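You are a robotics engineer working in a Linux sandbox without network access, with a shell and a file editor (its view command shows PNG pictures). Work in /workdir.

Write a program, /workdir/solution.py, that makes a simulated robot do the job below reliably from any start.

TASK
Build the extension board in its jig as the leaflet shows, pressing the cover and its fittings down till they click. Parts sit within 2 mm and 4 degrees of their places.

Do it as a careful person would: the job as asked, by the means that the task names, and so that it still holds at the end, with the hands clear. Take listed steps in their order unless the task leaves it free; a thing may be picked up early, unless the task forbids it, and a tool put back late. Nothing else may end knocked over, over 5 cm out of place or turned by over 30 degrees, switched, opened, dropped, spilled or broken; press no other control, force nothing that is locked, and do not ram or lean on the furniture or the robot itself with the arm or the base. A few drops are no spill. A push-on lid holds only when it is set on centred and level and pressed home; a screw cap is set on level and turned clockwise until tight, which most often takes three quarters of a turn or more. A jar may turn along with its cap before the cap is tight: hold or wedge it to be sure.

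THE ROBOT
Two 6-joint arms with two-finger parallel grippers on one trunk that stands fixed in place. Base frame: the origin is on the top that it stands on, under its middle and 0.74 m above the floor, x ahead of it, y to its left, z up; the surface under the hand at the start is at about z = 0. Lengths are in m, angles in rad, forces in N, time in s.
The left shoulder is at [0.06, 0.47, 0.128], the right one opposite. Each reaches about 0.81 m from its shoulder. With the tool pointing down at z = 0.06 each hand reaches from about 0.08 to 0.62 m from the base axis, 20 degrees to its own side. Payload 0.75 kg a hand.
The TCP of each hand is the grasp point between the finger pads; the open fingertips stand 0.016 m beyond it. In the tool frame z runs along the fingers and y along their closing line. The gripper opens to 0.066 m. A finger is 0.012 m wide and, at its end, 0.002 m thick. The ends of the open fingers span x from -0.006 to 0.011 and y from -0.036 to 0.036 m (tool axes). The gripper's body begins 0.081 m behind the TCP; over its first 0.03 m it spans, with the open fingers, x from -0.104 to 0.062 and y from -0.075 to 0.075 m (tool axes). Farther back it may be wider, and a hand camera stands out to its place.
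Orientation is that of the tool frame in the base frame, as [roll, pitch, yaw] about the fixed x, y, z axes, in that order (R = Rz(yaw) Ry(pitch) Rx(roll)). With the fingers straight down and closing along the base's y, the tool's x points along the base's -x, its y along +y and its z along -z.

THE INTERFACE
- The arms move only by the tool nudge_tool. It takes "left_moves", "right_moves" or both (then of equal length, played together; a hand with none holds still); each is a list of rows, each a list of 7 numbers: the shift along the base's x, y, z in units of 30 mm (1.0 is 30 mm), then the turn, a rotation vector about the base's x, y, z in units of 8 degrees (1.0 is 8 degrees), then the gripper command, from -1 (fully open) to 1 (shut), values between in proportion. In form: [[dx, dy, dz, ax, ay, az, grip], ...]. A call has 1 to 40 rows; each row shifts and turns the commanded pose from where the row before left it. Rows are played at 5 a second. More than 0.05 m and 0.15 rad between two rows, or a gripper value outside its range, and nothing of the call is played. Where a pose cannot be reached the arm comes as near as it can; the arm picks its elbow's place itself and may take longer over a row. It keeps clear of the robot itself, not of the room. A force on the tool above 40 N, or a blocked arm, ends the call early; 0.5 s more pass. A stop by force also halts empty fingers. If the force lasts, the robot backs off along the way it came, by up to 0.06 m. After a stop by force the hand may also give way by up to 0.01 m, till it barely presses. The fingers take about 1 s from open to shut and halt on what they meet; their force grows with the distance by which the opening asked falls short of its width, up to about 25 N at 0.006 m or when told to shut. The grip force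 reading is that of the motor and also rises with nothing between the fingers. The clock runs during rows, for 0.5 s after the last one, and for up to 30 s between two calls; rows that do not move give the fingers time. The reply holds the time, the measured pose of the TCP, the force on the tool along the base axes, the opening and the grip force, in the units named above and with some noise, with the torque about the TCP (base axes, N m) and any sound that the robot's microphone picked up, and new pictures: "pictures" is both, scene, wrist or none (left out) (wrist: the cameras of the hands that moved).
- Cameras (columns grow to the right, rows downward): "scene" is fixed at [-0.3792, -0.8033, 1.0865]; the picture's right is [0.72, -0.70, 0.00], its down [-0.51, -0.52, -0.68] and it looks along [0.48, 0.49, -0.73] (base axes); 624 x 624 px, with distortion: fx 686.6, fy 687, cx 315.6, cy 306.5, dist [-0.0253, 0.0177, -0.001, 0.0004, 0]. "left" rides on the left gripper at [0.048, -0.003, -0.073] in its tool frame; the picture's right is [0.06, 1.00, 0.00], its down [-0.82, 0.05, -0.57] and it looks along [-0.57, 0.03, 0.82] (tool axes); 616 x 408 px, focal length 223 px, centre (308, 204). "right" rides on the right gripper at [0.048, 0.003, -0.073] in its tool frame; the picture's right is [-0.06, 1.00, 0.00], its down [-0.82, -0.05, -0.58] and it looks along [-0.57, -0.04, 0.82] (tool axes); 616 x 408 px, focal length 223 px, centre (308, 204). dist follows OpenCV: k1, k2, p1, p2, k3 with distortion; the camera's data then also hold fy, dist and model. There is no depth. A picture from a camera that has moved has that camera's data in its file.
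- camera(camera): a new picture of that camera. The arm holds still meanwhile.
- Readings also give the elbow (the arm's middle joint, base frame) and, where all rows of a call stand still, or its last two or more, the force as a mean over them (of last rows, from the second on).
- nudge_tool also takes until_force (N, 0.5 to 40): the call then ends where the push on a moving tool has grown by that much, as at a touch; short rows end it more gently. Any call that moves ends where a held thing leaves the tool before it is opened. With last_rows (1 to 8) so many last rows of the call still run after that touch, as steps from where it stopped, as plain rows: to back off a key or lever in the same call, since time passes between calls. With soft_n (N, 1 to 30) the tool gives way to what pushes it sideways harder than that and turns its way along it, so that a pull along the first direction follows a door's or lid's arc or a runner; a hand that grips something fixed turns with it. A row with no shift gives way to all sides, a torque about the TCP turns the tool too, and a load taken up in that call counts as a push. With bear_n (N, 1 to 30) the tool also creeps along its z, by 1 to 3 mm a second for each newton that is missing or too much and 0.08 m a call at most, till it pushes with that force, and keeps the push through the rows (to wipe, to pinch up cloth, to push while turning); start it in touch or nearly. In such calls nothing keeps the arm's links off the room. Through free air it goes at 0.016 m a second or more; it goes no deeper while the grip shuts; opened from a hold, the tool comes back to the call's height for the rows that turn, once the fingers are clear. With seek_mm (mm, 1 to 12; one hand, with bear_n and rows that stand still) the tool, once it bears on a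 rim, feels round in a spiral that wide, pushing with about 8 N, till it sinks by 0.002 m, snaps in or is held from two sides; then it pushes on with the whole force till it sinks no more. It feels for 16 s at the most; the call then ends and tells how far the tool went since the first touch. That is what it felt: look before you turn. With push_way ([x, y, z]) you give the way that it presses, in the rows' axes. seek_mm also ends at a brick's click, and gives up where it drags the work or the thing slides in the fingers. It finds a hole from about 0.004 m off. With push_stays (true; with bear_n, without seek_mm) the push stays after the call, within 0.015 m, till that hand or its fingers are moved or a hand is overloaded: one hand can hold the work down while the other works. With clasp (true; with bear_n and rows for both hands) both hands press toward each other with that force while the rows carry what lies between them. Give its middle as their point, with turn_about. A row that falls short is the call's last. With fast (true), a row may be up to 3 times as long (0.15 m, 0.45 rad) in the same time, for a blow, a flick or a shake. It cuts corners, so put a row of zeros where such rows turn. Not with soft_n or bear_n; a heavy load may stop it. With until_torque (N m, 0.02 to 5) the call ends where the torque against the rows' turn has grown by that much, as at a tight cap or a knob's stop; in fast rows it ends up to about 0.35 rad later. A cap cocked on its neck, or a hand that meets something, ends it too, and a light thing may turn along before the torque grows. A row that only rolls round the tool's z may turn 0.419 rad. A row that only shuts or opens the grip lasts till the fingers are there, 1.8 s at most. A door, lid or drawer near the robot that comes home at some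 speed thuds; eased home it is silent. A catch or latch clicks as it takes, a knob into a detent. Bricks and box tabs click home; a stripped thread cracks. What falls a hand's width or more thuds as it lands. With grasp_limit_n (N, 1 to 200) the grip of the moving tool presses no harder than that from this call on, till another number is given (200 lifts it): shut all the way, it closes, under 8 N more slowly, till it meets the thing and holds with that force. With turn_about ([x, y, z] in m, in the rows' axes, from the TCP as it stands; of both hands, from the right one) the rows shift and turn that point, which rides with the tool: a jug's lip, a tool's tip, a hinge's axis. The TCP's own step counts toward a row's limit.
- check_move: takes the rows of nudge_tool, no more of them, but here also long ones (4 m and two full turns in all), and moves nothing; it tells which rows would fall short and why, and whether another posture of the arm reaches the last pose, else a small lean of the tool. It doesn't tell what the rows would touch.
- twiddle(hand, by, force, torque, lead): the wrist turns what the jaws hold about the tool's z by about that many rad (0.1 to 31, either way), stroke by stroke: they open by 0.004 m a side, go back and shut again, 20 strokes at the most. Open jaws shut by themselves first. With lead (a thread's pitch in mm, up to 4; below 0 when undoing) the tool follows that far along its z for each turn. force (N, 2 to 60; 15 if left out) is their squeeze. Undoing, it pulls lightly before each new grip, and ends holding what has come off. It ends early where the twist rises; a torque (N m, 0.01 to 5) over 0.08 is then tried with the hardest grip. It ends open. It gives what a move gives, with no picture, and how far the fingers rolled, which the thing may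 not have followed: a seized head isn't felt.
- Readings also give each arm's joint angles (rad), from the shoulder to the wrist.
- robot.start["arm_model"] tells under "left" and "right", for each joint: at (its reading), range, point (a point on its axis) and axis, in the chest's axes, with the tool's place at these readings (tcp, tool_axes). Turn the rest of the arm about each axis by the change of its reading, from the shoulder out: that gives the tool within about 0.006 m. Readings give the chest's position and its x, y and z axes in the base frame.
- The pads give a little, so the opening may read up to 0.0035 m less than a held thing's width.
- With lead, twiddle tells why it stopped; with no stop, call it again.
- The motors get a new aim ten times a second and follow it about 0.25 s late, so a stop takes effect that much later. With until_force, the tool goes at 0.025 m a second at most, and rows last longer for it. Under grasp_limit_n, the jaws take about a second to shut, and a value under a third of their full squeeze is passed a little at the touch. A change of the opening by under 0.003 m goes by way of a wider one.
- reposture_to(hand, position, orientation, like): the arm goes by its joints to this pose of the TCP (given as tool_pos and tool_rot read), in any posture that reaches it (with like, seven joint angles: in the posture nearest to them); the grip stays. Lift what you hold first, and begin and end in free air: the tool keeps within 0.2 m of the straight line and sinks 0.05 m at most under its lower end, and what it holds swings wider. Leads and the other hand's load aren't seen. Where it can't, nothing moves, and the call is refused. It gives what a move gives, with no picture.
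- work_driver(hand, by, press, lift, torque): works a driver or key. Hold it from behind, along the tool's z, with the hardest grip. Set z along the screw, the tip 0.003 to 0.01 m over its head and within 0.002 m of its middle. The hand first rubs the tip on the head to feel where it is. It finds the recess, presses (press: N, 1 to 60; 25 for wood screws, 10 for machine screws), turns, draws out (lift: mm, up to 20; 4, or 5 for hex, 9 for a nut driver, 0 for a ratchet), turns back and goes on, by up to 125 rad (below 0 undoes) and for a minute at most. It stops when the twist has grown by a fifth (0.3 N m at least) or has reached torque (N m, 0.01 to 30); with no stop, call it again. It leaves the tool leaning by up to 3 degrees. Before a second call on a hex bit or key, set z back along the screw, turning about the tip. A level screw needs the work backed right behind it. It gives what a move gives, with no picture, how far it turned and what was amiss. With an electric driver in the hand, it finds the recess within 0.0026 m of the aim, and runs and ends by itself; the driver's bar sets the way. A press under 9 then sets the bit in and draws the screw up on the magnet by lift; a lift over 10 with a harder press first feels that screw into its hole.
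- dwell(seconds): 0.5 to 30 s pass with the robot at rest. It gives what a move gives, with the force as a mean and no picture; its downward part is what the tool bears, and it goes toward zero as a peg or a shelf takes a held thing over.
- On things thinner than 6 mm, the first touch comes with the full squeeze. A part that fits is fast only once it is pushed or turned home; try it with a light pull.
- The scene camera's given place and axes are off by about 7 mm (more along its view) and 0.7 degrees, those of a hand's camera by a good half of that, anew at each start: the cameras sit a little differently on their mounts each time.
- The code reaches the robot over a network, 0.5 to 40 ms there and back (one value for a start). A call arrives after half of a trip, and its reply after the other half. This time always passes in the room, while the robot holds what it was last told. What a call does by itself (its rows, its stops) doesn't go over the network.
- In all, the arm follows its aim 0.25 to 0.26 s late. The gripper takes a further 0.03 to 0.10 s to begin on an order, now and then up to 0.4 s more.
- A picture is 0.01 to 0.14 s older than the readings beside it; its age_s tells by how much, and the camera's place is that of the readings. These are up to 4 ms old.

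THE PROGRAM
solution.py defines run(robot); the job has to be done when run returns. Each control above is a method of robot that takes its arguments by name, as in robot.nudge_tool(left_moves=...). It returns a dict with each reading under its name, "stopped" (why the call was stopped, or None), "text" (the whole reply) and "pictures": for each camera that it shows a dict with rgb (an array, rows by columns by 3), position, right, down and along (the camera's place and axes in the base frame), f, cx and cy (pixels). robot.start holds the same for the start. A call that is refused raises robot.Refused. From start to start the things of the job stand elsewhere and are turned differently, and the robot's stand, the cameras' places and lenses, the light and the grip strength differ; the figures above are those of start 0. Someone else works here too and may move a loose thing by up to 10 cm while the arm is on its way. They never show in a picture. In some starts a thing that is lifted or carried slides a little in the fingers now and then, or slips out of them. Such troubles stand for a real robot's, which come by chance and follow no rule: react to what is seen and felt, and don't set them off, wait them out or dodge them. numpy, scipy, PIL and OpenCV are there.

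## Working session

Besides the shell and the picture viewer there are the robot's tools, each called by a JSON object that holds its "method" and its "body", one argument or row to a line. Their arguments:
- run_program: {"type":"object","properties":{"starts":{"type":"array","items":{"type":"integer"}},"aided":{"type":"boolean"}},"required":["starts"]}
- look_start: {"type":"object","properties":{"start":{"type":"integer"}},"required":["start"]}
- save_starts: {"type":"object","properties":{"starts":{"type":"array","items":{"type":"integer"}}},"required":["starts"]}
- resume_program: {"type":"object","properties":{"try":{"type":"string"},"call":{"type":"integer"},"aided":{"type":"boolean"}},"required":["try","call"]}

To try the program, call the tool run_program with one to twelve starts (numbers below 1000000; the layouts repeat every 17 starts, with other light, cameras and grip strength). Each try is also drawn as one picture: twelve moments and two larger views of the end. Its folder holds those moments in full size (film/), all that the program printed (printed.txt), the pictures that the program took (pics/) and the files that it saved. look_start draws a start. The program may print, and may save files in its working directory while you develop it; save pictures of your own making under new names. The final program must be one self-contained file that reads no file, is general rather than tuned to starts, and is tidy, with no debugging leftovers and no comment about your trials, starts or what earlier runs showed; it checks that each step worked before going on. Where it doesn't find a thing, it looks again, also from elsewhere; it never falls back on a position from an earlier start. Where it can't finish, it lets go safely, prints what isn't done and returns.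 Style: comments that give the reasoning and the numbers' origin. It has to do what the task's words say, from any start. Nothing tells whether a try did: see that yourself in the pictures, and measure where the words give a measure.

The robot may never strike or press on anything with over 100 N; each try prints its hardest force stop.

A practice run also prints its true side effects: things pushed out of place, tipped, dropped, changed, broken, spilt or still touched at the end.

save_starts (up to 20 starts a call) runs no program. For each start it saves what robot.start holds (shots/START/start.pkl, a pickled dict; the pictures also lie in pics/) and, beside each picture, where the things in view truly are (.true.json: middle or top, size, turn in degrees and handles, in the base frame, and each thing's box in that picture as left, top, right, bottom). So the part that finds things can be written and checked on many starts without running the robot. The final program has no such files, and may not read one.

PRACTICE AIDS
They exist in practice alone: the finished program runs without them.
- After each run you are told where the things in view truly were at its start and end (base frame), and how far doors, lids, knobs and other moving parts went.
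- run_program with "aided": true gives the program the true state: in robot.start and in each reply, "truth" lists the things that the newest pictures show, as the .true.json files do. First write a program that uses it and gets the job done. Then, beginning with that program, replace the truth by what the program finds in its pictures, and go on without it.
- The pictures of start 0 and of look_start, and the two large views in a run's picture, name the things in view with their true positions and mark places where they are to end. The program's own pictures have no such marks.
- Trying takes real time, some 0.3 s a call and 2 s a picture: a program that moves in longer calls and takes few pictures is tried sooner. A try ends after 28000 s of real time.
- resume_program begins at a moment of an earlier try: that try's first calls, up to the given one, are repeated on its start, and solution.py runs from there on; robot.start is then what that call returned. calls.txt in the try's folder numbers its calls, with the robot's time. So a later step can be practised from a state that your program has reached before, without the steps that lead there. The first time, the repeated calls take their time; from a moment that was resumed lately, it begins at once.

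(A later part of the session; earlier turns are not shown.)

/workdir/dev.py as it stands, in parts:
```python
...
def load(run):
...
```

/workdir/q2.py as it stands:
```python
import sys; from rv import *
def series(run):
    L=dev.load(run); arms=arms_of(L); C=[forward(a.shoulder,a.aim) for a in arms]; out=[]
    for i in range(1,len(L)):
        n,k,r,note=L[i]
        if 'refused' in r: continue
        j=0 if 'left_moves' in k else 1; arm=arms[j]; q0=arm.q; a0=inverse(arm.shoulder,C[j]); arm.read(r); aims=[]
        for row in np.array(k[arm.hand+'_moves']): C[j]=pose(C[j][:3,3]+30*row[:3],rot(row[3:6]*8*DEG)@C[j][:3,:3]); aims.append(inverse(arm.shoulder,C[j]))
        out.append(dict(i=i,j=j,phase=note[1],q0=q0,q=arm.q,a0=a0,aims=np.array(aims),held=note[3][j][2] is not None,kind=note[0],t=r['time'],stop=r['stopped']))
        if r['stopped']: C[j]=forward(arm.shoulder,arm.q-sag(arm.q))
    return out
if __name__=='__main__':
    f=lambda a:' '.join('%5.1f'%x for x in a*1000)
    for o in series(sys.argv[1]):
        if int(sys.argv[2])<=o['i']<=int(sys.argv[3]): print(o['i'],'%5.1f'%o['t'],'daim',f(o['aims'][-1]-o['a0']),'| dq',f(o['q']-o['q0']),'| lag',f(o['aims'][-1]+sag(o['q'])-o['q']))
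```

```bash
cd /workdir && cat src/d_vision.py; cat rv.py vis.py lay.py; ls runs
```

```text
from c_models import *
#<
# ---------------------------------------------------------------------------------------------
# Fitting meshes to a picture. Across every visible edge of a mesh, the colour profile that the
# meshes predict is slid over the picture's; the pose that explains most matches is then sought.
# ---------------------------------------------------------------------------------------------

STEP = 0.5   # px between the points of a profile
HALF = 7     # points on each side of an edge that a predicted profile has


def slopes(profiles):
    """Colour slopes along profiles. Shadows change only brightness, so its slope counts less."""
    slope = np.diff(profiles, axis=1)
    hue = ndimage.gaussian_filter1d(profiles[:, 1:] + profiles[:, :-1], 2 / STEP, 1, mode="nearest") + 4
    hue /= np.linalg.norm(hue, axis=2, keepdims=True)
    brightening = (slope * hue).sum(2, keepdims=True)
    return slope - brightening * hue + 0.5 * brightening / np.sqrt(3)


class View:
    """One picture of a hand camera. `camera` is its best known pose in the base frame."""

    def __init__(self, picture, camera):
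        self.rgb = np.asarray(picture["rgb"], np.float32)[..., :3]
        # Exposure and colour cast differ between pictures; the green table serves as a grey card.
        sample = self.rgb[::4, ::4].reshape(-1, 3)
        green = sample[(sample[:, 1] > 1.1 * sample[:, ::2].max(1)) & (sample[:, 1] > 45)]
        if len(green) > 150:
            self.rgb = self.rgb * (TABLE / np.median(green, axis=0)).astype(np.float32)
        self.f = picture["f"]
        self.centre = np.array([picture["cx"], picture["cy"]]) - 0.5  # pixel middles are whole
        self.size = np.array(self.rgb.shape[1::-1])
        self.camera = camera
        self.hidden = np.zeros(self.rgb.shape[:2], bool)

    def project(self, points):
        return points[..., :2] / np.maximum(points[..., 2:], 1e-3) * self.f + self.centre

    def rays(self, uv):
        uv = np.asarray(uv, float)
        return np.concatenate([(uv - self.centre) / self.f, np.ones(uv.shape[:-1] + (1,))], -1)

    def ground(self, uv, z):
        """Where the rays through these pixels meet the level plane at height z."""
        rays = self.rays(uv) @ self.camera[:3, :3].T
        reach = (z - self.camera[2, 3]) / np.minimum(rays[..., 2:], -1e-3)
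        return self.camera[:3, 3] + rays * reach

    def shows(self, uv, margin=1):
        inside = ((uv >= margin) & (uv <= self.size - 1 - margin)).all(-1)
        pixel = np.clip(np.round(uv), 0, self.size - 1).astype(int)
        return inside & ~self.hidden[pixel[..., 1], pixel[..., 0]]

    def sample(self, uv):
        uv = uv.astype(np.float32)
        return cv2.remap(np.asarray(self.rgb, np.float32), uv[..., 0], uv[..., 1], cv2.INTER_CUBIC,
                         borderMode=cv2.BORDER_REPLICATE)

    def cast(self, scene, uv):
        """Colour, depth and index of what `scene` (mesh, pose in camera) shows at these pixels."""
        order = np.argsort(uv[:, 0])
        u, v = uv[order].T
        rays = self.rays(uv[order])
        colour = np.tile(np.array(TABLE, float), (len(u), 1))
        depth, owner = np.full(len(u), np.inf), np.full(len(u), -1)
        for index, (mesh, T) in enumerate(scene):
            corners = carry(T, mesh.corners)
            normals = mesh.normals @ T[:3, :3].T
            offsets = (normals * carry(T, mesh.anchors)).sum(1)
            pixels = self.project(corners)
            low = np.minimum.reduceat(pixels, mesh.starts)
            high = np.maximum.reduceat(pixels, mesh.starts)
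            first, last = np.searchsorted(u, low[:, 0]), np.searchsorted(u, high[:, 0])
            wanted = ((offsets < 0) & (last > first) & (high[:, 1] > v.min()) & (low[:, 1] < v.max())
                      & (np.maximum.reduceat(corners[:, 2], mesh.starts) > 1))
            if not wanted.any():
                continue
            walls = np.cross(corners, carry(T, mesh.successors))
            # The light comes from above: upright faces show about half as bright as level ones.
            shade = 0.5 + 0.5 * np.clip(normals @ self.camera[2, :3], -0.3, 1)
            for f in np.flatnonzero(wanted):
                rows = v[first[f]:last[f]]
                hit = first[f] + np.flatnonzero((rows >= low[f, 1]) & (rows <= high[f, 1]))
                for k, span in enumerate(mesh.spans[f]):
                    if len(hit):
                        hit = hit[((rays[hit] @ walls[span].T).max(1) <= 0) == (k == 0)]
                if len(hit):
                    along = offsets[f] / (rays[hit] @ normals[f])
                    nearer = along < depth[hit]
                    hit = hit[nearer]
                    depth[hit], owner[hit] = along[nearer], index
                    colour[hit] = mesh.colours[f] * shade[f]
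        back = np.argsort(order)
        return colour[back], depth[back], owner[back]

    def edge_points(self, mesh, T, spacing):
        """Points on the outline and creases of a mesh, with the edge's normal in the picture."""
        eye = inv(T)[:3, 3]
        facing = ((eye - mesh.anchors) * mesh.normals).sum(1) > 0
        seen = facing[mesh.sides].sum(1)
        edges = mesh.edges[(seen == 1) | ((seen == 2) & mesh.sharp)]
        a, b = mesh.corners[edges], mesh.successors[edges]
        # Steps of at most 0.5 mm are thinned to the wanted spacing, which is in pixels.
        counts = np.ceil(np.linalg.norm(b - a, axis=1) / 0.5).astype(int)
        which = np.repeat(np.arange(len(edges)), counts)
        share = (np.arange(len(which)) - (np.cumsum(counts) - counts)[which] + 0.5) / counts[which]
        points = a[which] + (b - a)[which] * share[:, None]
        in_camera = carry(T, points)
        uv = self.project(in_camera)
        tangent = self.project(carry(T, points + ((b - a) / counts[:, None])[which])) - uv
        length = np.linalg.norm(tangent, axis=1) * ((in_camera[:, 2] > 15) & self.shows(uv, 3))
        keep = np.flatnonzero(np.diff(np.floor(np.cumsum(length) / spacing), prepend=0))
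        normal = tangent[keep, ::-1] * [-1, 1] / length[keep, None]
        return points[keep], uv[keep], normal, edges[which[keep]], share[keep]


class Edges:
    """The visible edge points of one body, each with its match score at every offset."""

    def __init__(self, view, body, T, others, reach, spacing, most=450):
        self.view = view
        scene = [(mesh, T @ place) for mesh, place in body] + others
        found = [view.edge_points(mesh, T @ place, spacing) for mesh, place in body]
        X = np.vstack([carry(place, f[0]) for (_, place), f in zip(body, found)])
        uv, normal, self.edge, self.share = (np.concatenate([f[k] for f in found]) for k in (1, 2, 3, 4))
        self.piece = np.repeat(np.arange(len(body)), [len(f[0]) for f in found])
        keep = np.arange(len(X))
        if len(X):
            beside = uv[:, None] + normal[:, None] * np.array([-0.1, 0.1])[:, None]
            colour, depth, _ = view.cast(scene, beside.reshape(-1, 2))
            keep = np.flatnonzero((depth.reshape(-1, 2).max(1) > carry(T, X)[:, 2] - 0.3)
                                  & (np.abs(colour[::2] - colour[1::2]).max(1) > 14)
                                  & view.shows(uv + 2.5 * normal) & view.shows(uv - 2.5 * normal))
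        if len(keep) > most:
            keep = keep[np.linspace(0, len(keep) - 1, most).astype(int)]
        self.X, self.uv, self.normal = X[keep], uv[keep], normal[keep]
        self.edge, self.share, self.piece = self.edge[keep], self.share[keep], self.piece[keep]
        self.count = len(keep)
        if self.count:
            self._match(scene, int(reach / STEP))

    def _match(self, scene, reach):
        view, uv, normal = self.view, self.uv[:, None], self.normal[:, None]

        def line(half):
            return uv + normal * ((np.arange(-half, half) + 0.5) * STEP)[:, None]

        predicted = view.cast(scene, line(HALF).reshape(-1, 2))[0].reshape(self.count, -1, 3)
        window = np.hanning(2 * HALF + 1)[1:-1, None] ** 0.5
        predicted = slopes(ndimage.gaussian_filter1d(predicted, 1.0 / STEP, 1, mode="nearest"))
        predicted *= window
        expected = np.linalg.norm(predicted, axis=(1, 2)) + 1e-6
        points, tangent = line(HALF + reach), normal[..., ::-1] * [-1, 1]
        actual = slopes(sum(view.sample(points + k * tangent) for k in (-0.8, 0, 0.8)) / 3)
        actual *= view.shows(points)[:, 1:, None]
        slides = np.lib.stride_tricks.sliding_window_view(actual, 2 * HALF - 1, axis=1)
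        match = np.einsum("nsct,ntc->ns", slides, predicted * window / expected[:, None, None])
        energy = np.einsum("nsct,nsct,t->ns", slides, slides, window[:, 0] ** 2)
        # Correlation, damped where the picture's edge is far weaker than predicted or than noise.
        floor = (0.15 * expected[:, None]) ** 2 + 2.0 ** 2
        self.score = np.maximum(match / np.sqrt(energy + floor), 0) ** 2
        left, mid, right = match[:, :-2], match[:, 1:-1], match[:, 2:]
        peak = (mid > left) & (mid >= right)
        shift = 0.5 * (left - right) / np.minimum(left - 2 * mid + right, -1e-6)
        self.reach = reach
        self.peak_at = (np.arange(1 - reach, reach) + np.where(peak, shift, 0)) * STEP
        self.peak_score = np.where(peak, self.score[:, 1:-1], 0)

    def offsets(self, T):
        """How far the points have moved across their edges at pose T, and its derivative."""
        points = carry(T, self.X)
        moved = ((self.view.project(points) - self.uv) * self.normal).sum(1)
        pull = np.c_[self.normal, -(self.normal * points[:, :2]).sum(1) / points[:, 2]]
        pull = (pull * self.view.f / points[:, 2:]) @ T[:3, :3]
        return moved, np.c_[pull, np.cross(self.X, pull)]

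    def nearest(self, moved, width):
        """For each point the best peak within about `width` px: its distance and its weight."""
        miss = self.peak_at - moved[:, None]
        weight = self.peak_score ** 2 * np.exp(-0.5 * (miss / width) ** 2)
        best = weight.argmax(1), np.arange(self.count)
        return miss[best[::-1]], weight[best[::-1]]


class Fit:
    """A body's pose in the camera, what the picture says about it, and how well it matches."""

    def __init__(self, T):
        self.T, self.quality, self.count, self.surprise = T, 0.0, 0, 0.0
        self.information, self.gradient = np.zeros((6, 6)), np.zeros(6)


def settle(edges, T, expected, stiffness, widths):
    """Robust Gauss-Newton steps from T, held to the expected pose by its uncertainty."""
    fit = Fit(T)
    for width in widths:
        moved, J = edges.offsets(fit.T)
        miss, weight = edges.nearest(moved, width)
        # Neighbouring points share their errors, so many of them count as only a few dozen.
        weight = weight / 0.25 ** 2 / (1 + weight.sum() / 40)
        fit.information, gradient = J.T @ (J * weight[:, None]), J.T @ (weight * miss)
        step = np.linalg.solve(fit.information + stiffness,
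                               gradient - stiffness @ to_twist(inv(expected) @ fit.T))
        fit.T, fit.gradient = fit.T @ from_twist(step), gradient - fit.information @ step
    fit.quality = np.sqrt(edges.nearest(edges.offsets(fit.T)[0], 0.6)[1]).mean()
    fit.count, fit.edges = edges.count, edges
    off = to_twist(inv(expected) @ fit.T)
    fit.surprise = off @ stiffness @ off
    return fit


def fit_body(view, body, expected, doubt, others=(), spacing=2.5, rounds=2):
    """Fits `body` (meshes with their places) near the `expected` pose in the camera's frame.

    `doubt` is the covariance of that pose as a twist in the body's frame, and `others` are meshes
    with poses in the camera's frame that hide the body or show behind it.
    """
    others, stiffness, fit = list(others), np.linalg.inv(doubt), Fit(expected)
    root = np.linalg.cholesky(doubt)
    middle = np.mean([carry(place, (m.low + m.high) / 2) for m, place in body], 0)
    blur = np.sqrt(np.linalg.eigvalsh(doubt[:3, :3])[-1]) * view.f / np.linalg.norm(carry(expected, middle))
    edges = Edges(view, body, expected, others, np.clip(3 * blur + 3, 5, 30), spacing, 250)
    if edges.count < 8:
        return fit
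    # Many poses are tried on the score curves at once, in ever smaller clouds round the best.
    J = edges.offsets(expected)[1] @ root
    random, best = np.random.default_rng(0), np.zeros((1, 6))
    scale = max(np.sqrt((J ** 2).sum(1).mean()), 0.5)
    for size in (1.3, 0.5, 0.2, 0.08):
        if size < 1 and size * scale < 0.4:
            break
        tried = np.vstack([best, best[np.arange(900) % len(best)] + size * random.normal(size=(900, 6))])
        slack = int(np.clip(0.5 * size * scale / STEP, 1, 7))
        curves = ndimage.gaussian_filter1d(ndimage.maximum_filter1d(edges.score, slack, 1), slack / 2, 1)
        at = np.round(tried @ J.T / STEP).astype(int) + edges.reach
        curves = np.pad(curves, ((0, 0), (1, 1)))
        merit = curves[np.arange(edges.count), np.clip(at + 1, 0, 2 * edges.reach + 2)].mean(1)
        best = tried[np.argsort(0.003 * (tried ** 2).sum(1) - merit)[:12]]
    fit = max((settle(edges, expected @ from_twist(root @ guess), expected, stiffness, (2, 1.5, 1, 0.7))
               for guess in best[:3]), key=lambda f: f.quality - 0.003 * f.surprise)
    for _ in range(rounds):
        edges = Edges(view, body, fit.T, others, 4, spacing)
        if edges.count < 8:
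            return Fit(expected)
        fit = settle(edges, fit.T, expected, stiffness, (1.5, 1, 0.7, 0.5, 0.5))
    return fit
"""Views of a logged run, with the calibration that the run had (or none)."""
from vis import *
from h_room import *
from lay import truth,shot_truth,KIND
class R: pass
def arms_of(L):
    r=R(); r.start=L[0][2]; return [Arm(r,h) for h in('left','right')]
def views(run,logged=True):
    L=dev.load(run); arms=arms_of(L)
    for i,(n,k,r,note) in enumerate(L):
        for j,a in enumerate(arms):
            if a.hand in (r.get('pictures') or {}):
                a.read(r)
                if logged and i+1<len(L) and L[i+1][3]: a.offsets,a.mount=L[i+1][3][3][j][:2]
                v=a.view(); v.i,v.note,v.reply=i,note,r; yield v
import sys; sys.path.insert(0,'/workdir/src')
sys.path.insert(0,"/workdir"); from d_vision import *
import dev
np.set_printoptions(precision=2,suppress=True,linewidth=200)
def campose(p): 
    R=np.array([p['right'],p['down'],p['along']]).T
    return pose(np.array(p['position'])*1000,Rotation.from_matrix(R).as_matrix())
def overlay(view,items,scale=2,roi=None,fits=()):
    im=cv2.resize(np.clip(255*(view.rgb/255)**0.8,0,255).astype(np.uint8)[...,::-1],None,fx=scale,fy=scale,interpolation=cv2.INTER_CUBIC)
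    for f in fits:
        if not f.count: continue
        e=f.edges; mv,_=e.offsets(f.T); miss,w=e.nearest(mv,0.6)
        for uv,ww in zip(view.project(carry(f.T,e.X)),w):
            cv2.circle(im,tuple(np.round(((uv+.5)*scale-.5)*16).astype(int)),16,(0,255,255) if ww>0.1 else (255,0,255),-1,cv2.LINE_AA,4)
    for m,T in items:
        X,uv,n,_,_=view.edge_points(m,T,1.5)
        if not len(X): continue
        d=np.maximum(view.cast(items,uv+.1*n)[1],view.cast(items,uv-.1*n)[1])
        for p in uv[d>carry(T,X)[:,2]-.3]:
            cv2.circle(im,tuple(np.round(((p+.5)*scale-.5)*16).astype(int)),8,(255,255,0),-1,cv2.LINE_AA,4)
    if roi is not None:
        x0,y0,x1,y1=[int(a*scale) for a in roi]; im=im[max(y0,0):y1,max(x0,0):x1]
    return im
def render(view,scene):
    uv=np.stack(np.meshgrid(np.arange(view.size[0]),np.arange(view.size[1])),-1).reshape(-1,2).astype(float)
    return view.cast(scene,uv)[0].reshape(view.size[1],view.size[0],3)[...,::-1].astype(np.uint8)
def tile(ims,cols,out):
    H=max(i.shape[0] for i in ims); W=max(i.shape[1] for i in ims)
    ims=[cv2.copyMakeBorder(i,0,H-i.shape[0],0,W-i.shape[1],0) for i in ims]
    while len(ims)%cols: ims.append(ims[0]*0)
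    cv2.imwrite(out,np.vstack([np.hstack(ims[i:i+cols]) for i in range(0,len(ims),cols)]))
def rectify(view,T,z,x0,x1,y0,y1,k=6,grid=10):
    xs=np.arange(x0,x1,1/k); ys=np.arange(y1,y0,-1/k)
    g=np.stack(np.meshgrid(xs,ys),-1); g=np.concatenate([g,np.full(g.shape[:2]+(1,),z)],-1)
    im=np.clip(255*(np.clip(view.sample(view.project(carry(T,g))),0,255)/255)**.8,0,255).astype(np.uint8)[...,::-1].copy()
    for x in range(int(np.ceil(x0/grid))*grid,int(x1),grid):
        c=int(round((x-x0)*k)); im[::3,c]=(0,255,255); cv2.putText(im,str(x),(c+1,10),0,.35,(0,255,255))
    for y in range(int(np.ceil(y0/grid))*grid,int(y1),grid):
        c=int(round((y1-y)*k)); im[min(c,len(im)-1),::3]=(0,255,255); cv2.putText(im,str(y),(1,c-1),0,.35,(0,255,255))
    return im
import sys,json; sys.path.insert(0,'/workdir/src')
sys.path.insert(0,"/workdir"); from d_vision import *
KIND={'white lower shell':SHELL,'red contact strip':STRIPS['red'],'green contact strip':STRIPS['green'],'black contact strip':STRIPS['black'],'terminal block':TERMINAL,'blue cover':COVER,'socket insert':SOCKET,'switch module':SWITCH,'fuse holder':FUSE,'pilot lens':LENS,'strip stand':STAND,'small parts stand':BLOCK,'leaflet':LEAFLET}
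def truth(things):
    out=[]
    for t in things:
        if t['name'] not in KIND: continue
        k=KIND[t['name']]; T=flat(t['centre'][0]*1000,t['centre'][1]*1000,t['foot_top_z'][0]*1000,t['yaw']*DEG)
        if k is SHELL: T=T@flat(1.5,0)
        if k is LEAFLET: T=T@flat(0,-96.5)
        out.append((k,T))
        if k is BLOCK: out.append((JIG,flat(T[0,3]-105,T[1,3]-370,0,-90*DEG)))
    return out
def shot_truth(s):
    out={}
    for c in('scene','left','right'):
        for t in json.load(open(f'/workdir/shots/{s}/pics/000_{c}.true.json'))['things']: out[t['name'],tuple(t['centre'])]=t
    return truth(out.values())
def plan(items,k=0.3,W=(-150,800),H=(-750,750)):
    im=np.full((int((W[1]-W[0])*k),int((H[1]-H[0])*k),3),(110,140,110),np.uint8)
    px=lambda p:np.round(np.c_[(H[1]-p[:,1])*k,(W[1]-p[:,0])*k]).astype(np.int32)
    for c,r in(((60,470),105),((60,-470),105),((0,0),50)): cv2.circle(im,tuple(px(np.array([c]))[0].tolist()),int(r*k),(40,40,40),-1)
    for kind,T in sorted(items,key=lambda i:i[1][2,3]+(i[0].top if i[0] is not LEAFLET else 0)):
        for f,c,n in sorted(zip(kind.mesh.faces,kind.mesh.colours,kind.mesh.normals),key=lambda a:a[0][0][:,2].mean()):
            if n[2]>.3: cv2.fillConvexPoly(im,px(carry(T,f[0])),c[::-1].tolist())
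    return im
if __name__=='__main__':
    ims=[]
    for s in range(17):
        im=plan(shot_truth(s),.27); cv2.putText(im,str(s),(3,18),0,.6,(0,0,0),2); ims.append(cv2.copyMakeBorder(im,1,1,1,1,0))
    while len(ims)%4: ims.append(ims[0]*0)
    cv2.imwrite('v/a.png',np.vstack([np.hstack(ims[i:i+4]) for i in range(0,len(ims),4)]))
002_start5
003_start5
004_start2
004_start5
005_start5
006_start0
006_start2
006_start7
007_start0
008_start0
009_start0
010_start0
011_start1
011_start2
011_start3
011_start4
011_start5
011_start7
011_start8
011_start9
012_start17
012_start18
```

```bash
cd /workdir && export OMP_NUM_THREADS=1 OPENBLAS_NUM_THREADS=1 && python q2.py 012_start18 30 100 | cut -c1-150; python - <<'E'
import dev
L=dev.load('012_start18')
print(len(L)); r=L[40][2]; print({k:v for k,v in r.items() if k not in('pictures',)})
E
```

```text
30  96.2 daim   0.1   0.3 -15.2   3.7   4.7 -16.3 | dq   0.4   1.8  -3.4   2.7   7.2  -6.8 | lag  -2.8 -13.9  -3.6  -3.2   2.0  -8.3
31  97.2 daim  -0.2  -0.8  14.8  -0.3  -4.4  -2.3 | dq  -0.1   0.3   5.6  -0.8  -7.4  -8.2 | lag  -2.8 -14.9   5.6  -2.7   4.9  -2.3
32  98.1 daim  -0.1  -0.9 -16.5   0.1   4.8  12.7 | dq  -0.6  -2.3  -0.8  -0.0   3.0   3.5 | lag  -2.3 -13.5 -10.1  -2.5   6.8   6.9
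33  99.0 daim   0.3   0.5  -2.1   0.2   0.6   0.6 | dq  -0.2   1.6  -5.7   1.8   3.2  -0.4 | lag  -1.8 -14.6  -6.5  -4.1   4.2   7.9
34 100.4 daim   0.4  22.0  23.9  -0.9 -16.7   0.6 | dq  -0.4   0.5   8.9  -1.3 -12.1   1.4 | lag  -1.0   6.9   8.5  -3.7  -0.4   7.2
35 101.9 daim   0.0   4.7   8.1   0.0 -12.8  -0.2 | dq  -0.7   0.5   9.7  -0.3 -15.5  -0.2 | lag  -0.3  11.2   6.9  -3.4   2.4   7.2
36 103.0 daim   0.0   6.3   3.9  -0.2  -0.0  -0.0 | dq  -0.2   2.4   3.2   0.1  -5.7  -0.5 | lag  -0.1  15.0   7.5  -3.6   8.0   7.7
37 104.0 daim  -0.0  -6.3  -3.9   0.2   0.0   0.0 | dq   0.0   0.1   0.2   0.0  -0.3  -0.0 | lag  -0.1   8.6   3.5  -3.5   8.3   7.7
38 105.1 daim   0.0   0.0   0.0   0.0   0.0   0.0 | dq   0.7  -1.1   2.4  -1.1  10.2   5.3 | lag  -0.8   9.7   1.0  -2.4  -1.9   2.5
39 106.8 daim  -1.3 -50.6 -73.7  -1.4  98.8   6.2 | dq  -0.3 -20.9 -67.2  -2.0  96.5   4.5 | lag  -1.8 -20.1  -5.3  -1.8   0.3   4.1
40 113.7 daim 1179.2 -1194.0 1194.4 -11.3  28.6 -420.4 | dq 1165.5 -1218.8 1179.8  -9.7  25.3 -418.9 | lag  11.9 -12.1   9.3  -3.4   3.7   2.7
41 117.7 daim 710.2 429.8 -55.4   3.0 -379.0 -876.1 | dq 693.7 427.6 -42.6   4.3 -384.5 -885.9 | lag   4.8   0.3  -8.6   3.7   7.5  -5.3
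42 121.0 daim   8.4  68.4  82.8   1.6 -141.5  -9.9 | dq  12.0  60.0  73.5  -0.5 -140.7  -6.9 | lag   1.1   9.0  -0.0   5.8   6.8  -8.3
43 122.6 daim -10.2  11.8 -13.0   3.8 -13.0  20.2 | dq  -1.2  15.4  -2.0   3.2 -10.2  13.2 | lag  -7.9   5.5 -11.1   6.4   4.0  -1.3
44 123.8 daim  -1.0  18.5  27.1  -0.5 -33.7 -12.1 | dq  -3.4  17.8  10.8   3.8 -34.0  -5.4 | lag  -5.5   6.3   5.1   2.1   4.3  -8.0
45 124.7 daim   9.1   4.3   4.0  -5.2  -7.2  11.2 | dq   0.8   2.9   6.9  -5.2 -11.6   4.0 | lag   2.8   7.7   2.2   2.1   8.7  -0.8
46 126.2 daim   0.0   0.0   0.0   0.0   0.0   0.0 | dq   0.7   2.5   0.4   1.3   1.5  -0.0 | lag   2.1   5.3   1.7   0.8   7.2  -0.8
47 128.1 daim   0.3 -84.9 -63.7   1.0 121.7   0.9 | dq   1.6 -70.0 -44.0  -1.7 116.0   3.2 | lag   0.9 -10.1 -17.3   3.5  12.9  -3.1
48 131.4 daim 447.1 590.4 -923.2   1.1 339.0 462.1 | dq 448.9 580.2 -933.3   2.5 348.4 456.6 | lag  -0.9   9.3  -5.9   2.2   3.6   2.4
49 133.2 daim  -1.7  26.5  44.6  -2.7 -48.5  -0.0 | dq  -0.1  18.4  47.2  -0.2 -58.0   3.7 | lag  -2.6  17.3  -8.6  -0.3  13.0  -1.4
50 134.4 daim   1.7   9.0 -21.1  -7.2   0.6   4.1 | dq  -0.4  14.1 -12.7  -4.2   5.5   3.6 | lag  -0.5  12.3 -17.1  -3.3   8.0  -0.9
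51 135.3 daim   0.6 -18.9   0.2  -2.4  -4.5  -0.2 | dq   0.3  -0.8  -6.9  -5.4  -7.7  -0.4 | lag  -0.2  -5.7  -9.9  -0.3  11.3  -0.7
52 136.2 daim   0.4  -0.4  18.3   3.2   4.9   0.0 | dq   0.1   0.6   9.1   0.8   5.9  -0.0 | lag   0.1  -6.9  -0.8   2.2  10.1  -0.7
53 137.2 daim   0.3  -0.8 -15.2   0.3  -3.5   0.0 | dq   0.2  -0.3   0.1  -0.6  -3.4   0.4 | lag   0.2  -7.4 -16.0   3.2  10.1  -1.0
54 138.1 daim   0.2  -0.6  -1.2   0.7   3.4  -0.2 | dq   0.4   0.6  -2.0  -0.8   3.3   0.5 | lag   0.1  -8.6 -15.2   4.7  10.1  -1.7
55 139.0 daim  -0.0  -1.0   0.0   1.2  -3.4  -0.5 | dq  -0.8  -0.2  -4.2   0.8   2.5  -1.0 | lag   0.8  -9.4 -11.0   5.1   4.2  -1.2
56 140.0 daim   0.4  -0.9  16.5   0.7  -2.5   0.1 | dq   0.3  -0.9   3.9   3.2  -4.9   1.6 | lag   1.0  -9.4   1.7   2.6   6.6  -2.7
57 141.3 daim   0.3  22.8   8.2  -1.2 -12.7  -0.8 | dq  -0.1   2.2   7.4  -0.5  -8.7  -0.8 | lag   1.3  11.2   2.4   1.9   2.6  -2.7
58 142.8 daim   0.0   5.4   7.6  -0.0 -13.0   0.1 | dq   0.2   5.4   8.3  -0.9 -11.9  -0.4 | lag   1.2  11.2   1.7   2.8   1.4  -2.2
59 143.9 daim   0.0   5.8   3.7   0.1  -0.5  -0.0 | dq   0.1   0.2   1.7  -0.7  -5.5   0.4 | lag   1.0  16.8   3.7   3.6   6.4  -2.6
60 144.9 daim   0.0  -5.8  -3.7  -0.1   0.5   0.0 | dq   0.2   0.7  -1.2  -0.4   1.5   0.2 | lag   0.9  10.4   1.2   3.9   5.4  -2.9
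61 146.8 daim   0.0   0.0   0.0   0.0   0.0   0.0 | dq   0.5  -1.6   1.9   0.1   1.9   0.5 | lag   0.4  12.0  -0.7   3.8   3.5  -3.3
62 148.4 daim   0.4 -44.5 -51.0  -0.2  67.8   0.8 | dq  -0.7 -23.9 -33.8   2.0  63.8  -0.3 | lag   1.5  -8.8 -17.9   1.5   7.5  -2.2
63 153.0 daim -781.9 -537.9 792.2   4.4 -249.4 -832.7 | dq -780.5 -550.3 776.6   4.6 -248.2 -825.2 | lag   0.0  -4.4  -3.0   1.3   6.4  -9.8
64 155.8 daim   1.4  91.5  64.8  -0.7 -136.3  -3.8 | dq  -0.3  71.5  65.0   0.3 -139.1  -7.8 | lag   1.7  16.0  -3.8   0.3   9.2  -5.8
65 157.5 daim  10.9  12.9   4.5  -3.3 -13.4  13.5 | dq   5.1  15.0   2.8  -2.0  -9.8   4.4 | lag   7.5  14.1  -2.2  -1.0   5.5   3.3
66 158.6 daim  -0.3  18.6  12.4   0.3 -32.0   0.6 | dq   2.7  21.3  11.6  -0.3 -32.8   5.3 | lag   4.5  11.5  -1.5  -0.4   6.4  -1.4
67 159.5 daim  -9.9   2.5   3.0   0.5  -6.5 -12.6 | dq  -1.0   3.9   1.7  -0.1  -5.6  -0.9 | lag  -4.4  10.2  -0.3   0.2   5.5 -13.1
68 160.9 daim   0.0   0.0   0.0   0.0   0.0   0.0 | dq  -0.8   1.4  -0.8   0.7   1.2 -10.2 | lag  -3.6   8.8   0.5  -0.5   4.3  -3.0
69 162.7 daim   0.1 -81.4 -62.7   0.3 116.6  -8.9 | dq  -1.6 -60.0 -51.5  -0.3 114.0  -0.9 | lag  -1.9 -12.9 -10.0   0.2   6.9 -10.9
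70 166.7 daim 714.6 387.4 -626.7  -4.1 258.0 769.4 | dq 710.6 370.8 -623.1  -2.1 259.0 753.3 | lag   2.1   9.7 -12.6  -1.9   5.8   5.2
71 168.4 daim   1.2  25.1  46.0 -10.4 -59.5  11.4 | dq   0.3  26.0  23.3  -8.4 -51.0  14.7 | lag   3.0   9.0   9.9  -3.8  -2.6   1.8
72 169.6 daim  -0.5   5.7   1.3  -2.5  -0.3 -11.0 | dq   0.2   4.6   2.9  -6.2  -2.6   3.3 | lag   2.2  10.0   8.3  -0.1  -0.4 -12.5
73 170.5 daim  -0.6   0.7   1.0   4.0  -0.8  -2.8 | dq  -0.1  -0.5   4.7   0.9  -3.8  -0.3 | lag   1.8  11.2   4.6   3.0   2.6 -15.0
74 171.9 daim  -0.5   7.1   5.5   1.0 -11.8  -2.4 | dq  -0.3   6.6   8.2   0.7 -14.3  -2.1 | lag   1.6  11.7   1.9   3.2   5.1 -15.3
75 173.2 daim  -0.0   6.3   6.9  -0.1 -13.2   0.2 | dq   0.6   3.0   6.8  -1.1 -12.6  -0.8 | lag   1.0  15.0   2.0   4.2   4.5 -14.4
76 174.3 daim   0.0   5.4   3.6   0.2  -0.6   0.0 | dq   0.3   3.8  -0.5  -1.0  -1.5   0.7 | lag   0.7  16.7   6.0   5.4   5.5 -15.1
77 175.3 daim  -0.0  -5.4  -3.6  -0.2   0.6  -0.0 | dq   0.0   0.0   0.0   0.0   0.0   0.0 | lag   0.7  11.2   2.4   5.2   6.0 -15.1
78 176.8 daim   0.0   0.0   0.0   0.0   0.0   0.0 | dq  -0.7  -0.3   0.1   1.9   1.1  -1.4 | lag   1.5  11.5   2.4   3.3   4.9 -13.7
79 178.3 daim   0.7 -46.8 -45.7  -0.8  62.1  -0.5 | dq   0.7 -18.7 -32.5  -0.8  64.0  -5.7 | lag   1.4 -16.7 -10.7   3.4   2.9  -8.5
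80 185.2 daim -1082.9 -301.4 395.6  14.3 -115.9 1027.7 | dq -1082.0 -307.7 386.7  16.4 -112.1 1017.9 | lag   0.5 -14.7  -2.0   1.3  -0.7   1.3
81 187.6 daim  12.1  84.3  75.0  -1.0 -128.5   0.1 | dq   5.9  62.2  66.8   0.4 -130.8   2.5 | lag   6.7   7.8   5.6  -0.0   1.5  -1.1
82 188.8 daim   0.4  10.0   5.8  -3.6 -13.5 -12.4 | dq   0.6   5.7  11.4  -4.6 -19.6  -2.7 | lag   6.6  12.1  -0.1   0.9   7.6 -10.8
83 190.2 daim   0.1  20.1   7.2   1.5 -24.6  -0.2 | dq   3.0  24.0   2.2   1.0 -16.4  -0.3 | lag   3.7   8.3   4.7   1.5  -0.7 -10.7
84 191.1 daim  -9.7   2.7   3.5   3.3  -8.3  -0.1 | dq   1.1   6.6   0.2  -0.9  -4.0   1.7 | lag  -7.1   4.4   8.0   5.7  -5.0 -12.4
85 192.0 daim  -2.3 -20.7   2.4   1.5  -3.2  -1.0 | dq  -5.8  -1.5   3.1   3.7  -8.2  -5.7 | lag  -3.6 -14.8   7.3   3.5  -0.0  -7.8
86 192.9 daim   9.1  -1.8   0.6  -3.1   3.7  12.4 | dq  -0.0  -1.5   0.8   0.0   0.7   3.0 | lag   5.5 -15.1   7.0   0.3   3.0   1.6
87 194.3 daim   0.0   0.0   0.0   0.0   0.0   0.0 | dq   0.6  -0.8   1.7  -0.8   1.8   1.0 | lag   5.0 -14.3   5.3   1.2   1.1   0.6
88 196.1 daim  -0.2 -58.1 -58.1  -0.4 104.8   0.7 | dq   1.5 -57.8 -43.1  -1.3 103.3   2.6 | lag   3.3 -15.0  -9.2   2.1   2.6  -1.4
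89 202.9 daim 992.6 153.0 -260.1 -12.4 118.4 -1098.5 | dq 995.2 126.6 -246.9  -9.4 113.3 -1094.8 | lag   0.7  13.6 -22.0  -0.9   7.8  -5.0
90 204.7 daim -11.1  30.0  41.5   0.7 -58.5  -0.4 | dq  -8.6  32.2  21.9  -2.2 -57.4   0.7 | lag  -1.9  11.7  -2.6   2.1   6.7  -6.1
91 205.9 daim  12.5   2.7   2.9  -4.5  -3.4  13.6 | dq   6.5   4.1   0.6  -1.4  -0.6   7.1 | lag   4.2  10.3  -0.4  -1.1   3.9   0.4
92 206.8 daim  -0.2  -0.3   1.3  -1.4  -0.9 -11.9 | dq   0.0   0.2   0.4  -0.0  -0.7  -3.0 | lag   4.0   9.8   0.6  -2.4   3.7  -8.5
93 207.8 daim  -0.2  -0.4   1.1  -1.4  -0.5  -0.1 | dq   0.2   0.0   0.7  -0.0  -0.8  -3.8 | lag   3.6   9.3   1.0  -3.8   4.0  -4.8
94 208.7 daim  -0.3  -0.5   0.7  -1.4   0.0  12.2 | dq   0.2   0.5   4.5  -4.7  -1.5   9.1 | lag   3.2   8.4  -2.8  -0.4   5.5  -1.8
95 209.6 daim  -0.4 -18.7 -16.0   3.9   3.3 -13.3 | dq   0.8   0.4  -9.1   1.8   6.0  -7.1 | lag   2.0 -10.7  -9.6   1.7   2.9  -7.9
96 210.5 daim  -8.9  -1.0  17.5   0.4  -5.1  11.0 | dq  -4.6  -0.6   6.5   3.0  -6.3   3.5 | lag  -2.3 -11.1   1.4  -0.9   4.2  -0.4
97 211.5 daim   9.9  -0.6  -0.4  -3.8   3.6 -11.1 | dq   0.3  -0.5   2.6   0.3  -0.9  -6.8 | lag   7.2 -11.2  -1.6  -4.9   8.7  -4.8
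98 212.4 daim   1.7  -0.3 -15.9  -1.5   1.7  13.0 | dq   3.9  -1.4  -2.6  -5.7   3.2   4.1 | lag   5.0 -10.1 -14.9  -0.7   7.2   4.1
99 213.7 daim  -0.7  25.5  20.6   4.2 -16.4   0.7 | dq   0.6   7.9   1.2  -0.7  -8.0   8.1 | lag   3.7   7.5   4.5   4.1  -1.2  -3.3
100 215.3 daim   0.0   7.1   6.6  -0.1 -13.7  -9.8 | dq  -0.3   9.6   0.9   0.9 -12.3  -3.3 | lag   4.0   5.1  10.1   3.1  -2.6  -9.8
307
{'stopped': None, 'text': "time: 113.7\nleft_tool_pos: [0.2899, 0.4817, 0.2007]\nleft_tool_rot: [3.115, 0.007, 3.126]\nleft_contact_force: [5.6, -1.1, 3.0]\nleft_torque: [0.05, -0.1, -0.03]\nleft_finger_gap: 0.0644\nleft_grasp_force: 0.0\nleft_joint angles: [-0.028, -0.428, 0.0, 2.082, -0.026, 1.48, -0.042]\nleft_elbow: [-0.0098, 0.4679, 0.4259]\nright_tool_pos: [0.2866, -0.4806, 0.199]\nright_tool_rot: [-3.126, -0.023, 3.116]\nright_contact_force: [2.1, 0.8, 0.0]\nright_torque: [-0.05, 0.0, -0.08]\nright_finger_gap: 0.0141\nright_grasp_force: 0.0\nright_joint angles: [-0.033, -0.419, 0.0, 2.082, -0.016, 1.501, -0.007]\nright_elbow: [-0.007, -0.468, 0.4261]\nleft joints allow a turn about the tool's z of: [2.967, -2.967]\nchest position: [-0.0001, -0.0, 0.1282]\nchest axes: [[1.0, 0.0, 0.0], [0.0, 1.0, 0.0], [0.0, 0.0, 1.0]]", 'time': 113.7, 'left_tool_pos': [0.2899, 0.4817, 0.2007], 'left_tool_rot': [3.115, 0.007, 3.126], 'left_contact_force': [5.6, -1.1, 3.0], 'left_torque': [0.05, -0.1, -0.03], 'left_finger_gap': 0.0644, 'left_grasp_force': 0.0, 'left_joint angles': [-0.028, -0.428, 0.0, 2.082, -0.026, 1.48, -0.042], 'left_elbow': [-0.0098, 0.4679, 0.4259], 'right_tool_pos': [0.2866, -0.4806, 0.199], 'right_tool_rot': [-3.126, -0.023, 3.116], 'right_contact_force': [2.1, 0.8, 0.0], 'right_torque': [-0.05, 0.0, -0.08], 'right_finger_gap': 0.0141, 'right_grasp_force': 0.0,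 'right_joint angles': [-0.033, -0.419, 0.0, 2.082, -0.016, 1.501, -0.007], 'right_elbow': [-0.007, -0.468, 0.4261], "left joints allow a turn about the tool's z of": [2.967, -2.967], 'chest position': [-0.0001, -0.0, 0.1282], 'chest axes': [[1.0, 0.0, 0.0], [0.0, 1.0, 0.0], [0.0, 0.0, 1.0]], 'truth': [{'name': 'white lower shell', 'centre': [0.299, -0.023, 0.021], 'size': [0.265, 0.058, 0.022], 'yaw': -90.0, 'tilt': 0, 'foot_top_z': [0.01, 0.032]}, {'name': 'red contact strip', 'centre': [0.316, -0.316, 0.017], 'size': [0.176, 0.008, 0.023], 'yaw': -89.0, 'tilt': 0, 'foot_top_z': [0.005, 0.028]}, {'name': 'green contact strip', 'centre': [0.393, -0.354, 0.012], 'size': [0.176, 0.008, 0.023], 'yaw': 93.0, 'tilt': 0, 'foot_top_z': [0.0, 0.023]}, {'name': 'black contact strip', 'centre': [0.497, -0.498, 0.012], 'size': [0.176, 0.008, 0.023], 'yaw': 150.0, 'tilt': 0, 'foot_top_z': [0.0, 0.023]}, {'name': 'terminal block', 'centre': [0.292, 0.477, 0.01], 'size': [0.018, 0.032, 0.019], 'yaw': 24.0, 'tilt': 0, 'foot_top_z': [0.0, 0.019]}, {'name': 'blue cover', 'centre': [0.392, -0.065, 0.014], 'size': [0.262, 0.058, 0.028], 'yaw': -92.0, 'tilt': 0, 'foot_top_z': [0.0, 0.028]}, {'name': 'socket insert', 'centre': [0.131, -0.222, 0.01], 'size': [0.04, 0.046, 0.019], 'yaw': -117.0, 'tilt': 0, 'foot_top_z': [0.0, 0.019]}, {'name': 'socket insert', 'centre': [0.451, -0.305, 0.01], 'size': [0.04, 0.046, 0.019], 'yaw': -19.0, 'tilt': 0, 'foot_top_z': [0.0, 0.019]}, {'name': 'socket insert', 'centre': [0.565, -0.265, 0.01], 'size': [0.04, 0.046, 0.019], 'yaw': 15.0, 'tilt': 0, 'foot_top_z': [0.0, 0.019]}, {'name': 'socket insert', 'centre': [0.517, -0.398, 0.01], 'size': [0.04, 0.046, 0.019], 'yaw': -16.0, 'tilt': 0, 'foot_top_z': [0.0, 0.019]}, {'name': 'switch module', 'centre': [0.484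, 0.473, 0.011], 'size': [0.019, 0.028, 0.022], 'yaw': -37.0, 'tilt': 0, 'foot_top_z': [0.0, 0.022]}, {'name': 'fuse holder', 'centre': [0.361, 0.17, 0.011], 'size': [0.014, 0.014, 0.021], 'yaw': 16.0, 'tilt': 0, 'foot_top_z': [0.0, 0.021]}, {'name': 'pilot lens', 'centre': [0.484, 0.428, 0.01], 'size': [0.012, 0.012, 0.02], 'yaw': -2.0, 'tilt': 0, 'foot_top_z': [0.0, 0.021]}, {'name': 'strip stand', 'centre': [0.316, -0.316, 0.006], 'size': [0.2, 0.1, 0.012], 'yaw': -89.0, 'tilt': 0, 'foot_top_z': [0.0, 0.012]}, {'name': 'small parts stand', 'centre': [0.405, 0.345, 0.007], 'size': [0.09, 0.04, 0.014], 'yaw': -90.0, 'tilt': 0, 'foot_top_z': [0.0, 0.014]}, {'name': 'white tray', 'centre': [0.235, 0.87, 0.013], 'size': [0.215, 0.215, 0.025], 'yaw': -90.0, 'tilt': 0, 'foot_top_z': [0.0, 0.025]}]}
```

```bash
cd /workdir && head -30 j1.py j2.py j3.py | cut -c1-200; ls runs/004_start5 runs/003_start5 runs/002_start5; ls old
```

```text
==> j1.py <==
import sys,re; sys.path.insert(0,'/workdir/src'); sys.path.insert(0,'/workdir')
from h_room import *
from dev import Logged
from lay import truth
np.set_printoptions(precision=1,suppress=True,linewidth=200)
def tw(T): return to_twist(T)*[1,1,1,57.3,57.3,57.3]
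class Job:
    def __init__(s,robot):
        s.robot=robot; s.arms=[Arm(robot,h) for h in('left','right')]; s.cal=Calibration(s.arms); s.room=Room()
    def scene(s,view,skip=()):
        C=inv(view.camera); out=[(t.kind.mesh,C@t.T) for t in s.room.things if t not in skip]
        return out
    def fingers(s,arm):
        view=arm.view(True); seen=inv(arm.mount)
        fit=fit_body(view,finger_body(arm.gap),seen,2*s.cal.doubt(view,seen,'fingers'))
        if fit.quality>.45: s.cal.add(view,fit,'fingers')
        print('fing %.2f'%fit.quality,end=' ')
    def sync(s,arm):
        if arm.held: arm.held[0].T=arm.tool@arm.held[1]
    def register(s,view):
        s.sync(view.arm)
        built=[t for t in s.room.things if t.seat is not None]; seen=inv(view.camera)@s.cal.jig
        fit=fit_body(view,[(t.kind.mesh,t.seat) for t in built],seen,2*s.cal.doubt(view,seen,'jig'),s.scene(view,built))
        T=s.cal.jig
        if fit.quality>.3 and fit.count>40:
            s.cal.add(view,fit,'jig'); T=view.camera@fit.T
        print('   reg %.2f %d %.0f'%(fit.quality,fit.count,getattr(fit,'surprise',0)),tw(inv(s.cal.jig)@T))
        for t in built: t.T=T@t.seat
        s.sync(view.arm)
    def measure(s,view,t,shift,turn):

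==> j2.py <==
from j1 import *
import dev
KINDS={k.name:k for k in [JIG,LEAFLET,STAND,BLOCK]+[k for k,_ in STEPS]}
def run(robot):
    robot=Logged(robot); L=dev.load('009_start0'); note=L[-1][3]
    robot.start={**L[0][2],'pictures':L[0][2]['pictures']}; s=Job(robot)
    for a,(o,m,_) in zip(s.arms,note[3]): a.offsets,a.mount=o,m; a.read(L[-1][2]); a.aim=a.q-sag(a.q)
    s.room.things=[Thing(KINDS[n],T) for n,T in note[2]]
    try:
        for arm,names in((s.arms[1],['socket']),(s.arms[0],['switch','pilot lens','fuse holder'])):
            arm.grip(0)
            for t in s.room.things:
                if t.kind.name not in names: continue
                print('==',t.kind.name,t.T[:3,3])
                G=lambda h:pose(t.T[:3,3]+Z*(t.kind.top+h),rot(Z*np.pi/2*arm.side*-1)@DOWN)@pose(-FINGERTIP)
                s.travel(arm,G(25)); arm.home_in(G(6),.7)
                arm.play(arm.aims_for(arm.line(G(2),2)),1); base=arm.aim
                for F in (0,2,4,6,8,10,13,16,20,24,28,10,0):
                    heard=s.say(arm.play([arm.pushed(base,F)],2))
                    print(F,(arm.tool@inv(G(0)))[:3,3]*0+carry(arm.tool,FINGERTIP)-carry(G(0),FINGERTIP),arm.reply[arm.hand+'_mean force'][2],heard or '',end='; ')
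                arm.move(G(30),picture=True)
                print([(x['centre'],x['tilt'],x['foot_top_z']) for x in arm.reply['truth'] if np.linalg.norm(np.array(x['centre'])*1000-t.T[:3,3]-Z*10)<8])
            s.park(arm)
    finally: robot.save()

==> j3.py <==
from j1 import *
import j1,os
from lay import shot_truth,KIND
class Job(j1.Job):
    def true(s,arm,t):
        c=[x for x in arm.reply['truth'] if KIND.get(x['name']) is t.kind]
        return min(c,key=lambda x:np.linalg.norm(np.array(x['centre'][:2])*1000-t.T[:2,3])) if c else None
    def inhand(s,view):
        arm=view.arm; t,H=arm.held; s.sync(arm); x=s.true(arm,t)
        if x:
            mid=(t.kind.mesh.low+t.kind.mesh.high)/2; d=carry(inv(arm.tool),np.array(x['centre'])*1000)-carry(H,mid)
            if np.linalg.norm(d)>2.5 or x['tilt']>2: print('EV slid',t.kind.name,s.phase,d,x['tilt'],wrap(x['yaw']*DEG-yaw_of(t.T))/DEG)
            if np.linalg.norm(d)>2.5 or x['tilt']>3:
                A=adjoint(inv(H)@pose(FINGERTIP)); fit=fit_body(view,t.kind.body,inv(arm.mount)@pose(d)@H,A@spread((1,.5,1),(1,1+x['tilt'],1))@A.T,s.scene(view,[t])); arm.held=(t,arm.mount@fit.T); s.s
    def refresh(s,arm):
        for t in s.room.things:
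            if t.seat is None and t.kind not in(JIG,):
                x=s.true(arm,t)
                if not x: continue
                T=truth([x])[0][1]; d=np.linalg.norm((T-t.T)[:2,3])
                if t.kind is SOCKET and any(np.linalg.norm((T-o.T)[:2,3])<15 for o in s.room.things if o is not t and o.kind is SOCKET): continue
                if d>8 or x['tilt']>5: print('EV moved',t.kind.name,s.phase,t.T[:3,3],'->',x['centre'],x['yaw'],'tilt',x['tilt'],x['foot_top_z'],'tool',arm.tool[:3,3]); t.T=T; t.tilt=x['tilt']; yield 
    def step(s,kind,place):
        jig=s.room.things[0]
        c=[t for t in s.room.things if t.kind is kind and t.seat is None and getattr(t,'tilt',0)<8]
        turns=[flat(0,0,0,2*np.pi*k/kind.turns) for k in range(kind.turns)]
        targets=[jig.T@place@k for k in turns]
        plans=[(plan_transfer(s.arms,t,targets,s.room.obstacles([t])),t) for t in c]; plans=[p for p in plans if p[0][0]<40]
        if not plans: print('EV skip',kind.name); return
        (cost,arm,grasp,opening,T),t=max(plans,key=lambda p:p[0][0])
runs/002_start5:
pics

runs/003_start5:
calls.txt
film
film.png
log.pkl
pics
printed.txt
solution.py

runs/004_start5:
calls.txt
film
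film.png
log.pkl
pics
printed.txt
solution.py
start.pkl
collector.py
src1
```

```bash
cd /workdir && export OMP_NUM_THREADS=1 OPENBLAS_NUM_THREADS=1 && cat runs/004_start5/solution.py | tail -50; cat runs/004_start5/calls.txt | head -8 | cut -c1-200; wc -l runs/004_start5/calls.txt; python - <<'E'
import pickle
s=pickle.load(open('shots/0/start.pkl','rb'))
print(s.keys()); 
import pprint; pprint.pprint(s['arm_model'],width=200,compact=True)
E
```

```text
import numpy as np, pickle, os, sys, time
sys.path.insert(0,'/workdir')
from kin0 import *
LOG=[]
def run(robot):
    last=[robot.start]
    H=['left','right']
    K={h:Kin(robot.start,h) for h in H}
    C={h:tool(robot.start,h) for h in H}
    def call(name,**k):
        r=getattr(robot,name)(**k); LOG.append((name,k,r,{h:C[h].copy() for h in H}))
        if 'left_tool_pos' in r: last[0]=r
        return r
    def to(T,still=0,n=None):
        D={h:(T[h][:3,3]-C[h][:3,3],Rot.from_matrix(T[h][:3,:3]@C[h][:3,:3].T).as_rotvec()) for h in H}
        n=n or int(max(max(1,np.ceil(np.linalg.norm(d)/0.025),np.ceil(np.linalg.norm(w)/0.12)) for d,w in D.values()))
        k={h+'_moves':[list(d/n/0.03)+list(np.degrees(w)/n/8)+[-1]]*n+[[0]*6+[-1]]*still for h,(d,w) in D.items()}
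        for h in H: C[h]=T[h].copy()
        return call('nudge_tool',**k,pictures='none')
    def P(p,yaw):
        T=np.eye(4);T[:3,:3]=(Rot.from_euler('z',yaw,degrees=True)*Rot.from_euler('xyz',[np.pi,0,np.pi])).as_matrix();T[:3,3]=p;return T
    try:
        pickle.dump(robot.start,open('start.pkl','wb'))
        to({'left':P([0.29,0.05,0.12],-90),'right':P([0.3,-0.3,0.12],0)},2)
        q0={h:K[h].ik(C[h],qs(last[0],h)) for h in H}
        seq=list(range(0,45,3))+list(range(45,-45,-3))+list(range(-45,1,3))
        for d in seq:
            to({h:K[h].fk(q0[h]+d*1e-3*np.array([1,1,-1,1,1,1])) for h in H},2)
        for d in [30,0,-30,0,20,0,-20,0,10,0,-10,0,60,0,-60,0]:
            to({h:K[h].fk(q0[h]+d*1e-3*np.array([1,1,-1,1,1,1])) for h in H},0,1)
            to(C,0,1); to(C,3,1)
    finally:
        pickle.dump(LOG,open('log.pkl','wb'))
1 3.5 s nudge_tool
2 4.7 s nudge_tool
3 5.8 s nudge_tool
4 6.9 s nudge_tool
5 8.0 s nudge_tool
6 9.2 s nudge_tool
7 10.3 s nudge_tool
8 11.4 s nudge_tool
110 runs/004_start5/calls.txt
dict_keys(['stopped', 'text', 'time', 'left_tool_pos', 'left_tool_rot', 'left_contact_force', 'left_torque', 'left_finger_gap', 'left_grasp_force', 'left_joint angles', 'left_elbow', 'right_tool_pos', 'right_tool_rot', 'right_contact_force', 'right_torque', 'right_finger_gap', 'right_grasp_force', 'right_joint angles', 'right_elbow', 'chest position', 'chest axes', 'pictures', 'arm_model'])
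{'left': {'at': [0.95627, 0.54908, 0.0, 0.832, 0.00122, 1.78408, 0.94894],
          'axis': [[0.0, 0.0, -1.0], [0.8171, 0.5765, 0.0], [0.0, 0.0, 0.0], [0.8171, 0.5765, 0.0], [-0.5662, 0.8024, -0.1885], [0.8172, 0.5763, -0.0012], [0.0146, -0.0186, 0.9997]],
          'point': [[0.06, 0.47, -0.048], [0.06, 0.47, 0.0], [0.06, 0.47, 0.0], [0.1796, 0.3006, 0.2248], [0.2928, 0.1401, 0.2625], [0.3494, 0.0598, 0.2814], [0.3479, 0.0618, 0.1767]],
          'range': [[-3.05433, 3.05433], [-1.81514, 1.22173], [0.0, 0.0], [0.03491, 3.10669], [-3.05433, 3.05433], [-1.8326, 2.19911], [-3.05433, 3.05433]],
          'slides': [False, False, False, False, False, False, False],
          'tcp': [0.3466, 0.0635, 0.0817],
          'tool_axes': [[-0.9999, 0.0067, 0.014], [0.007, 0.9998, 0.0185], [-0.0138, 0.0186, -0.9997]]},
 'right': {'at': [0.37141, 0.14905, 0.0, 1.43606, -0.0014, 1.57935, 0.3639],
           'axis': [[0.0, 0.0, 1.0], [-0.3629, 0.9318, 0.0], [0.0, 0.0, 0.0], [-0.3629, 0.9318, 0.0], [0.9317, 0.3628, -0.0144], [-0.3629, 0.9318, -0.0014], [-0.0208, -0.0096, -0.9997]],
           'point': [[0.06, -0.47, -0.048], [0.06, -0.47, 0.0], [0.06, -0.47, 0.0], [0.1564, -0.4325, 0.2879], [0.3427, -0.3599, 0.285], [0.4359, -0.3236, 0.2836], [0.4337, -0.3246, 0.1788]],
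           'range': [[-3.05433, 3.05433], [-1.81514, 1.22173], [0.0, 0.0], [0.03491, 3.10669], [-3.05433, 3.05433], [-1.8326, 2.19911], [-3.05433, 3.05433]],
           'slides': [False, False, False, False, False, False, False],
           'tcp': [0.4318, -0.3255, 0.0839],
           'tool_axes': [[-0.9998, -0.0066, 0.0201], [-0.0068, 0.9999, -0.0095], [-0.02, -0.0096, -0.9998]]}}
```

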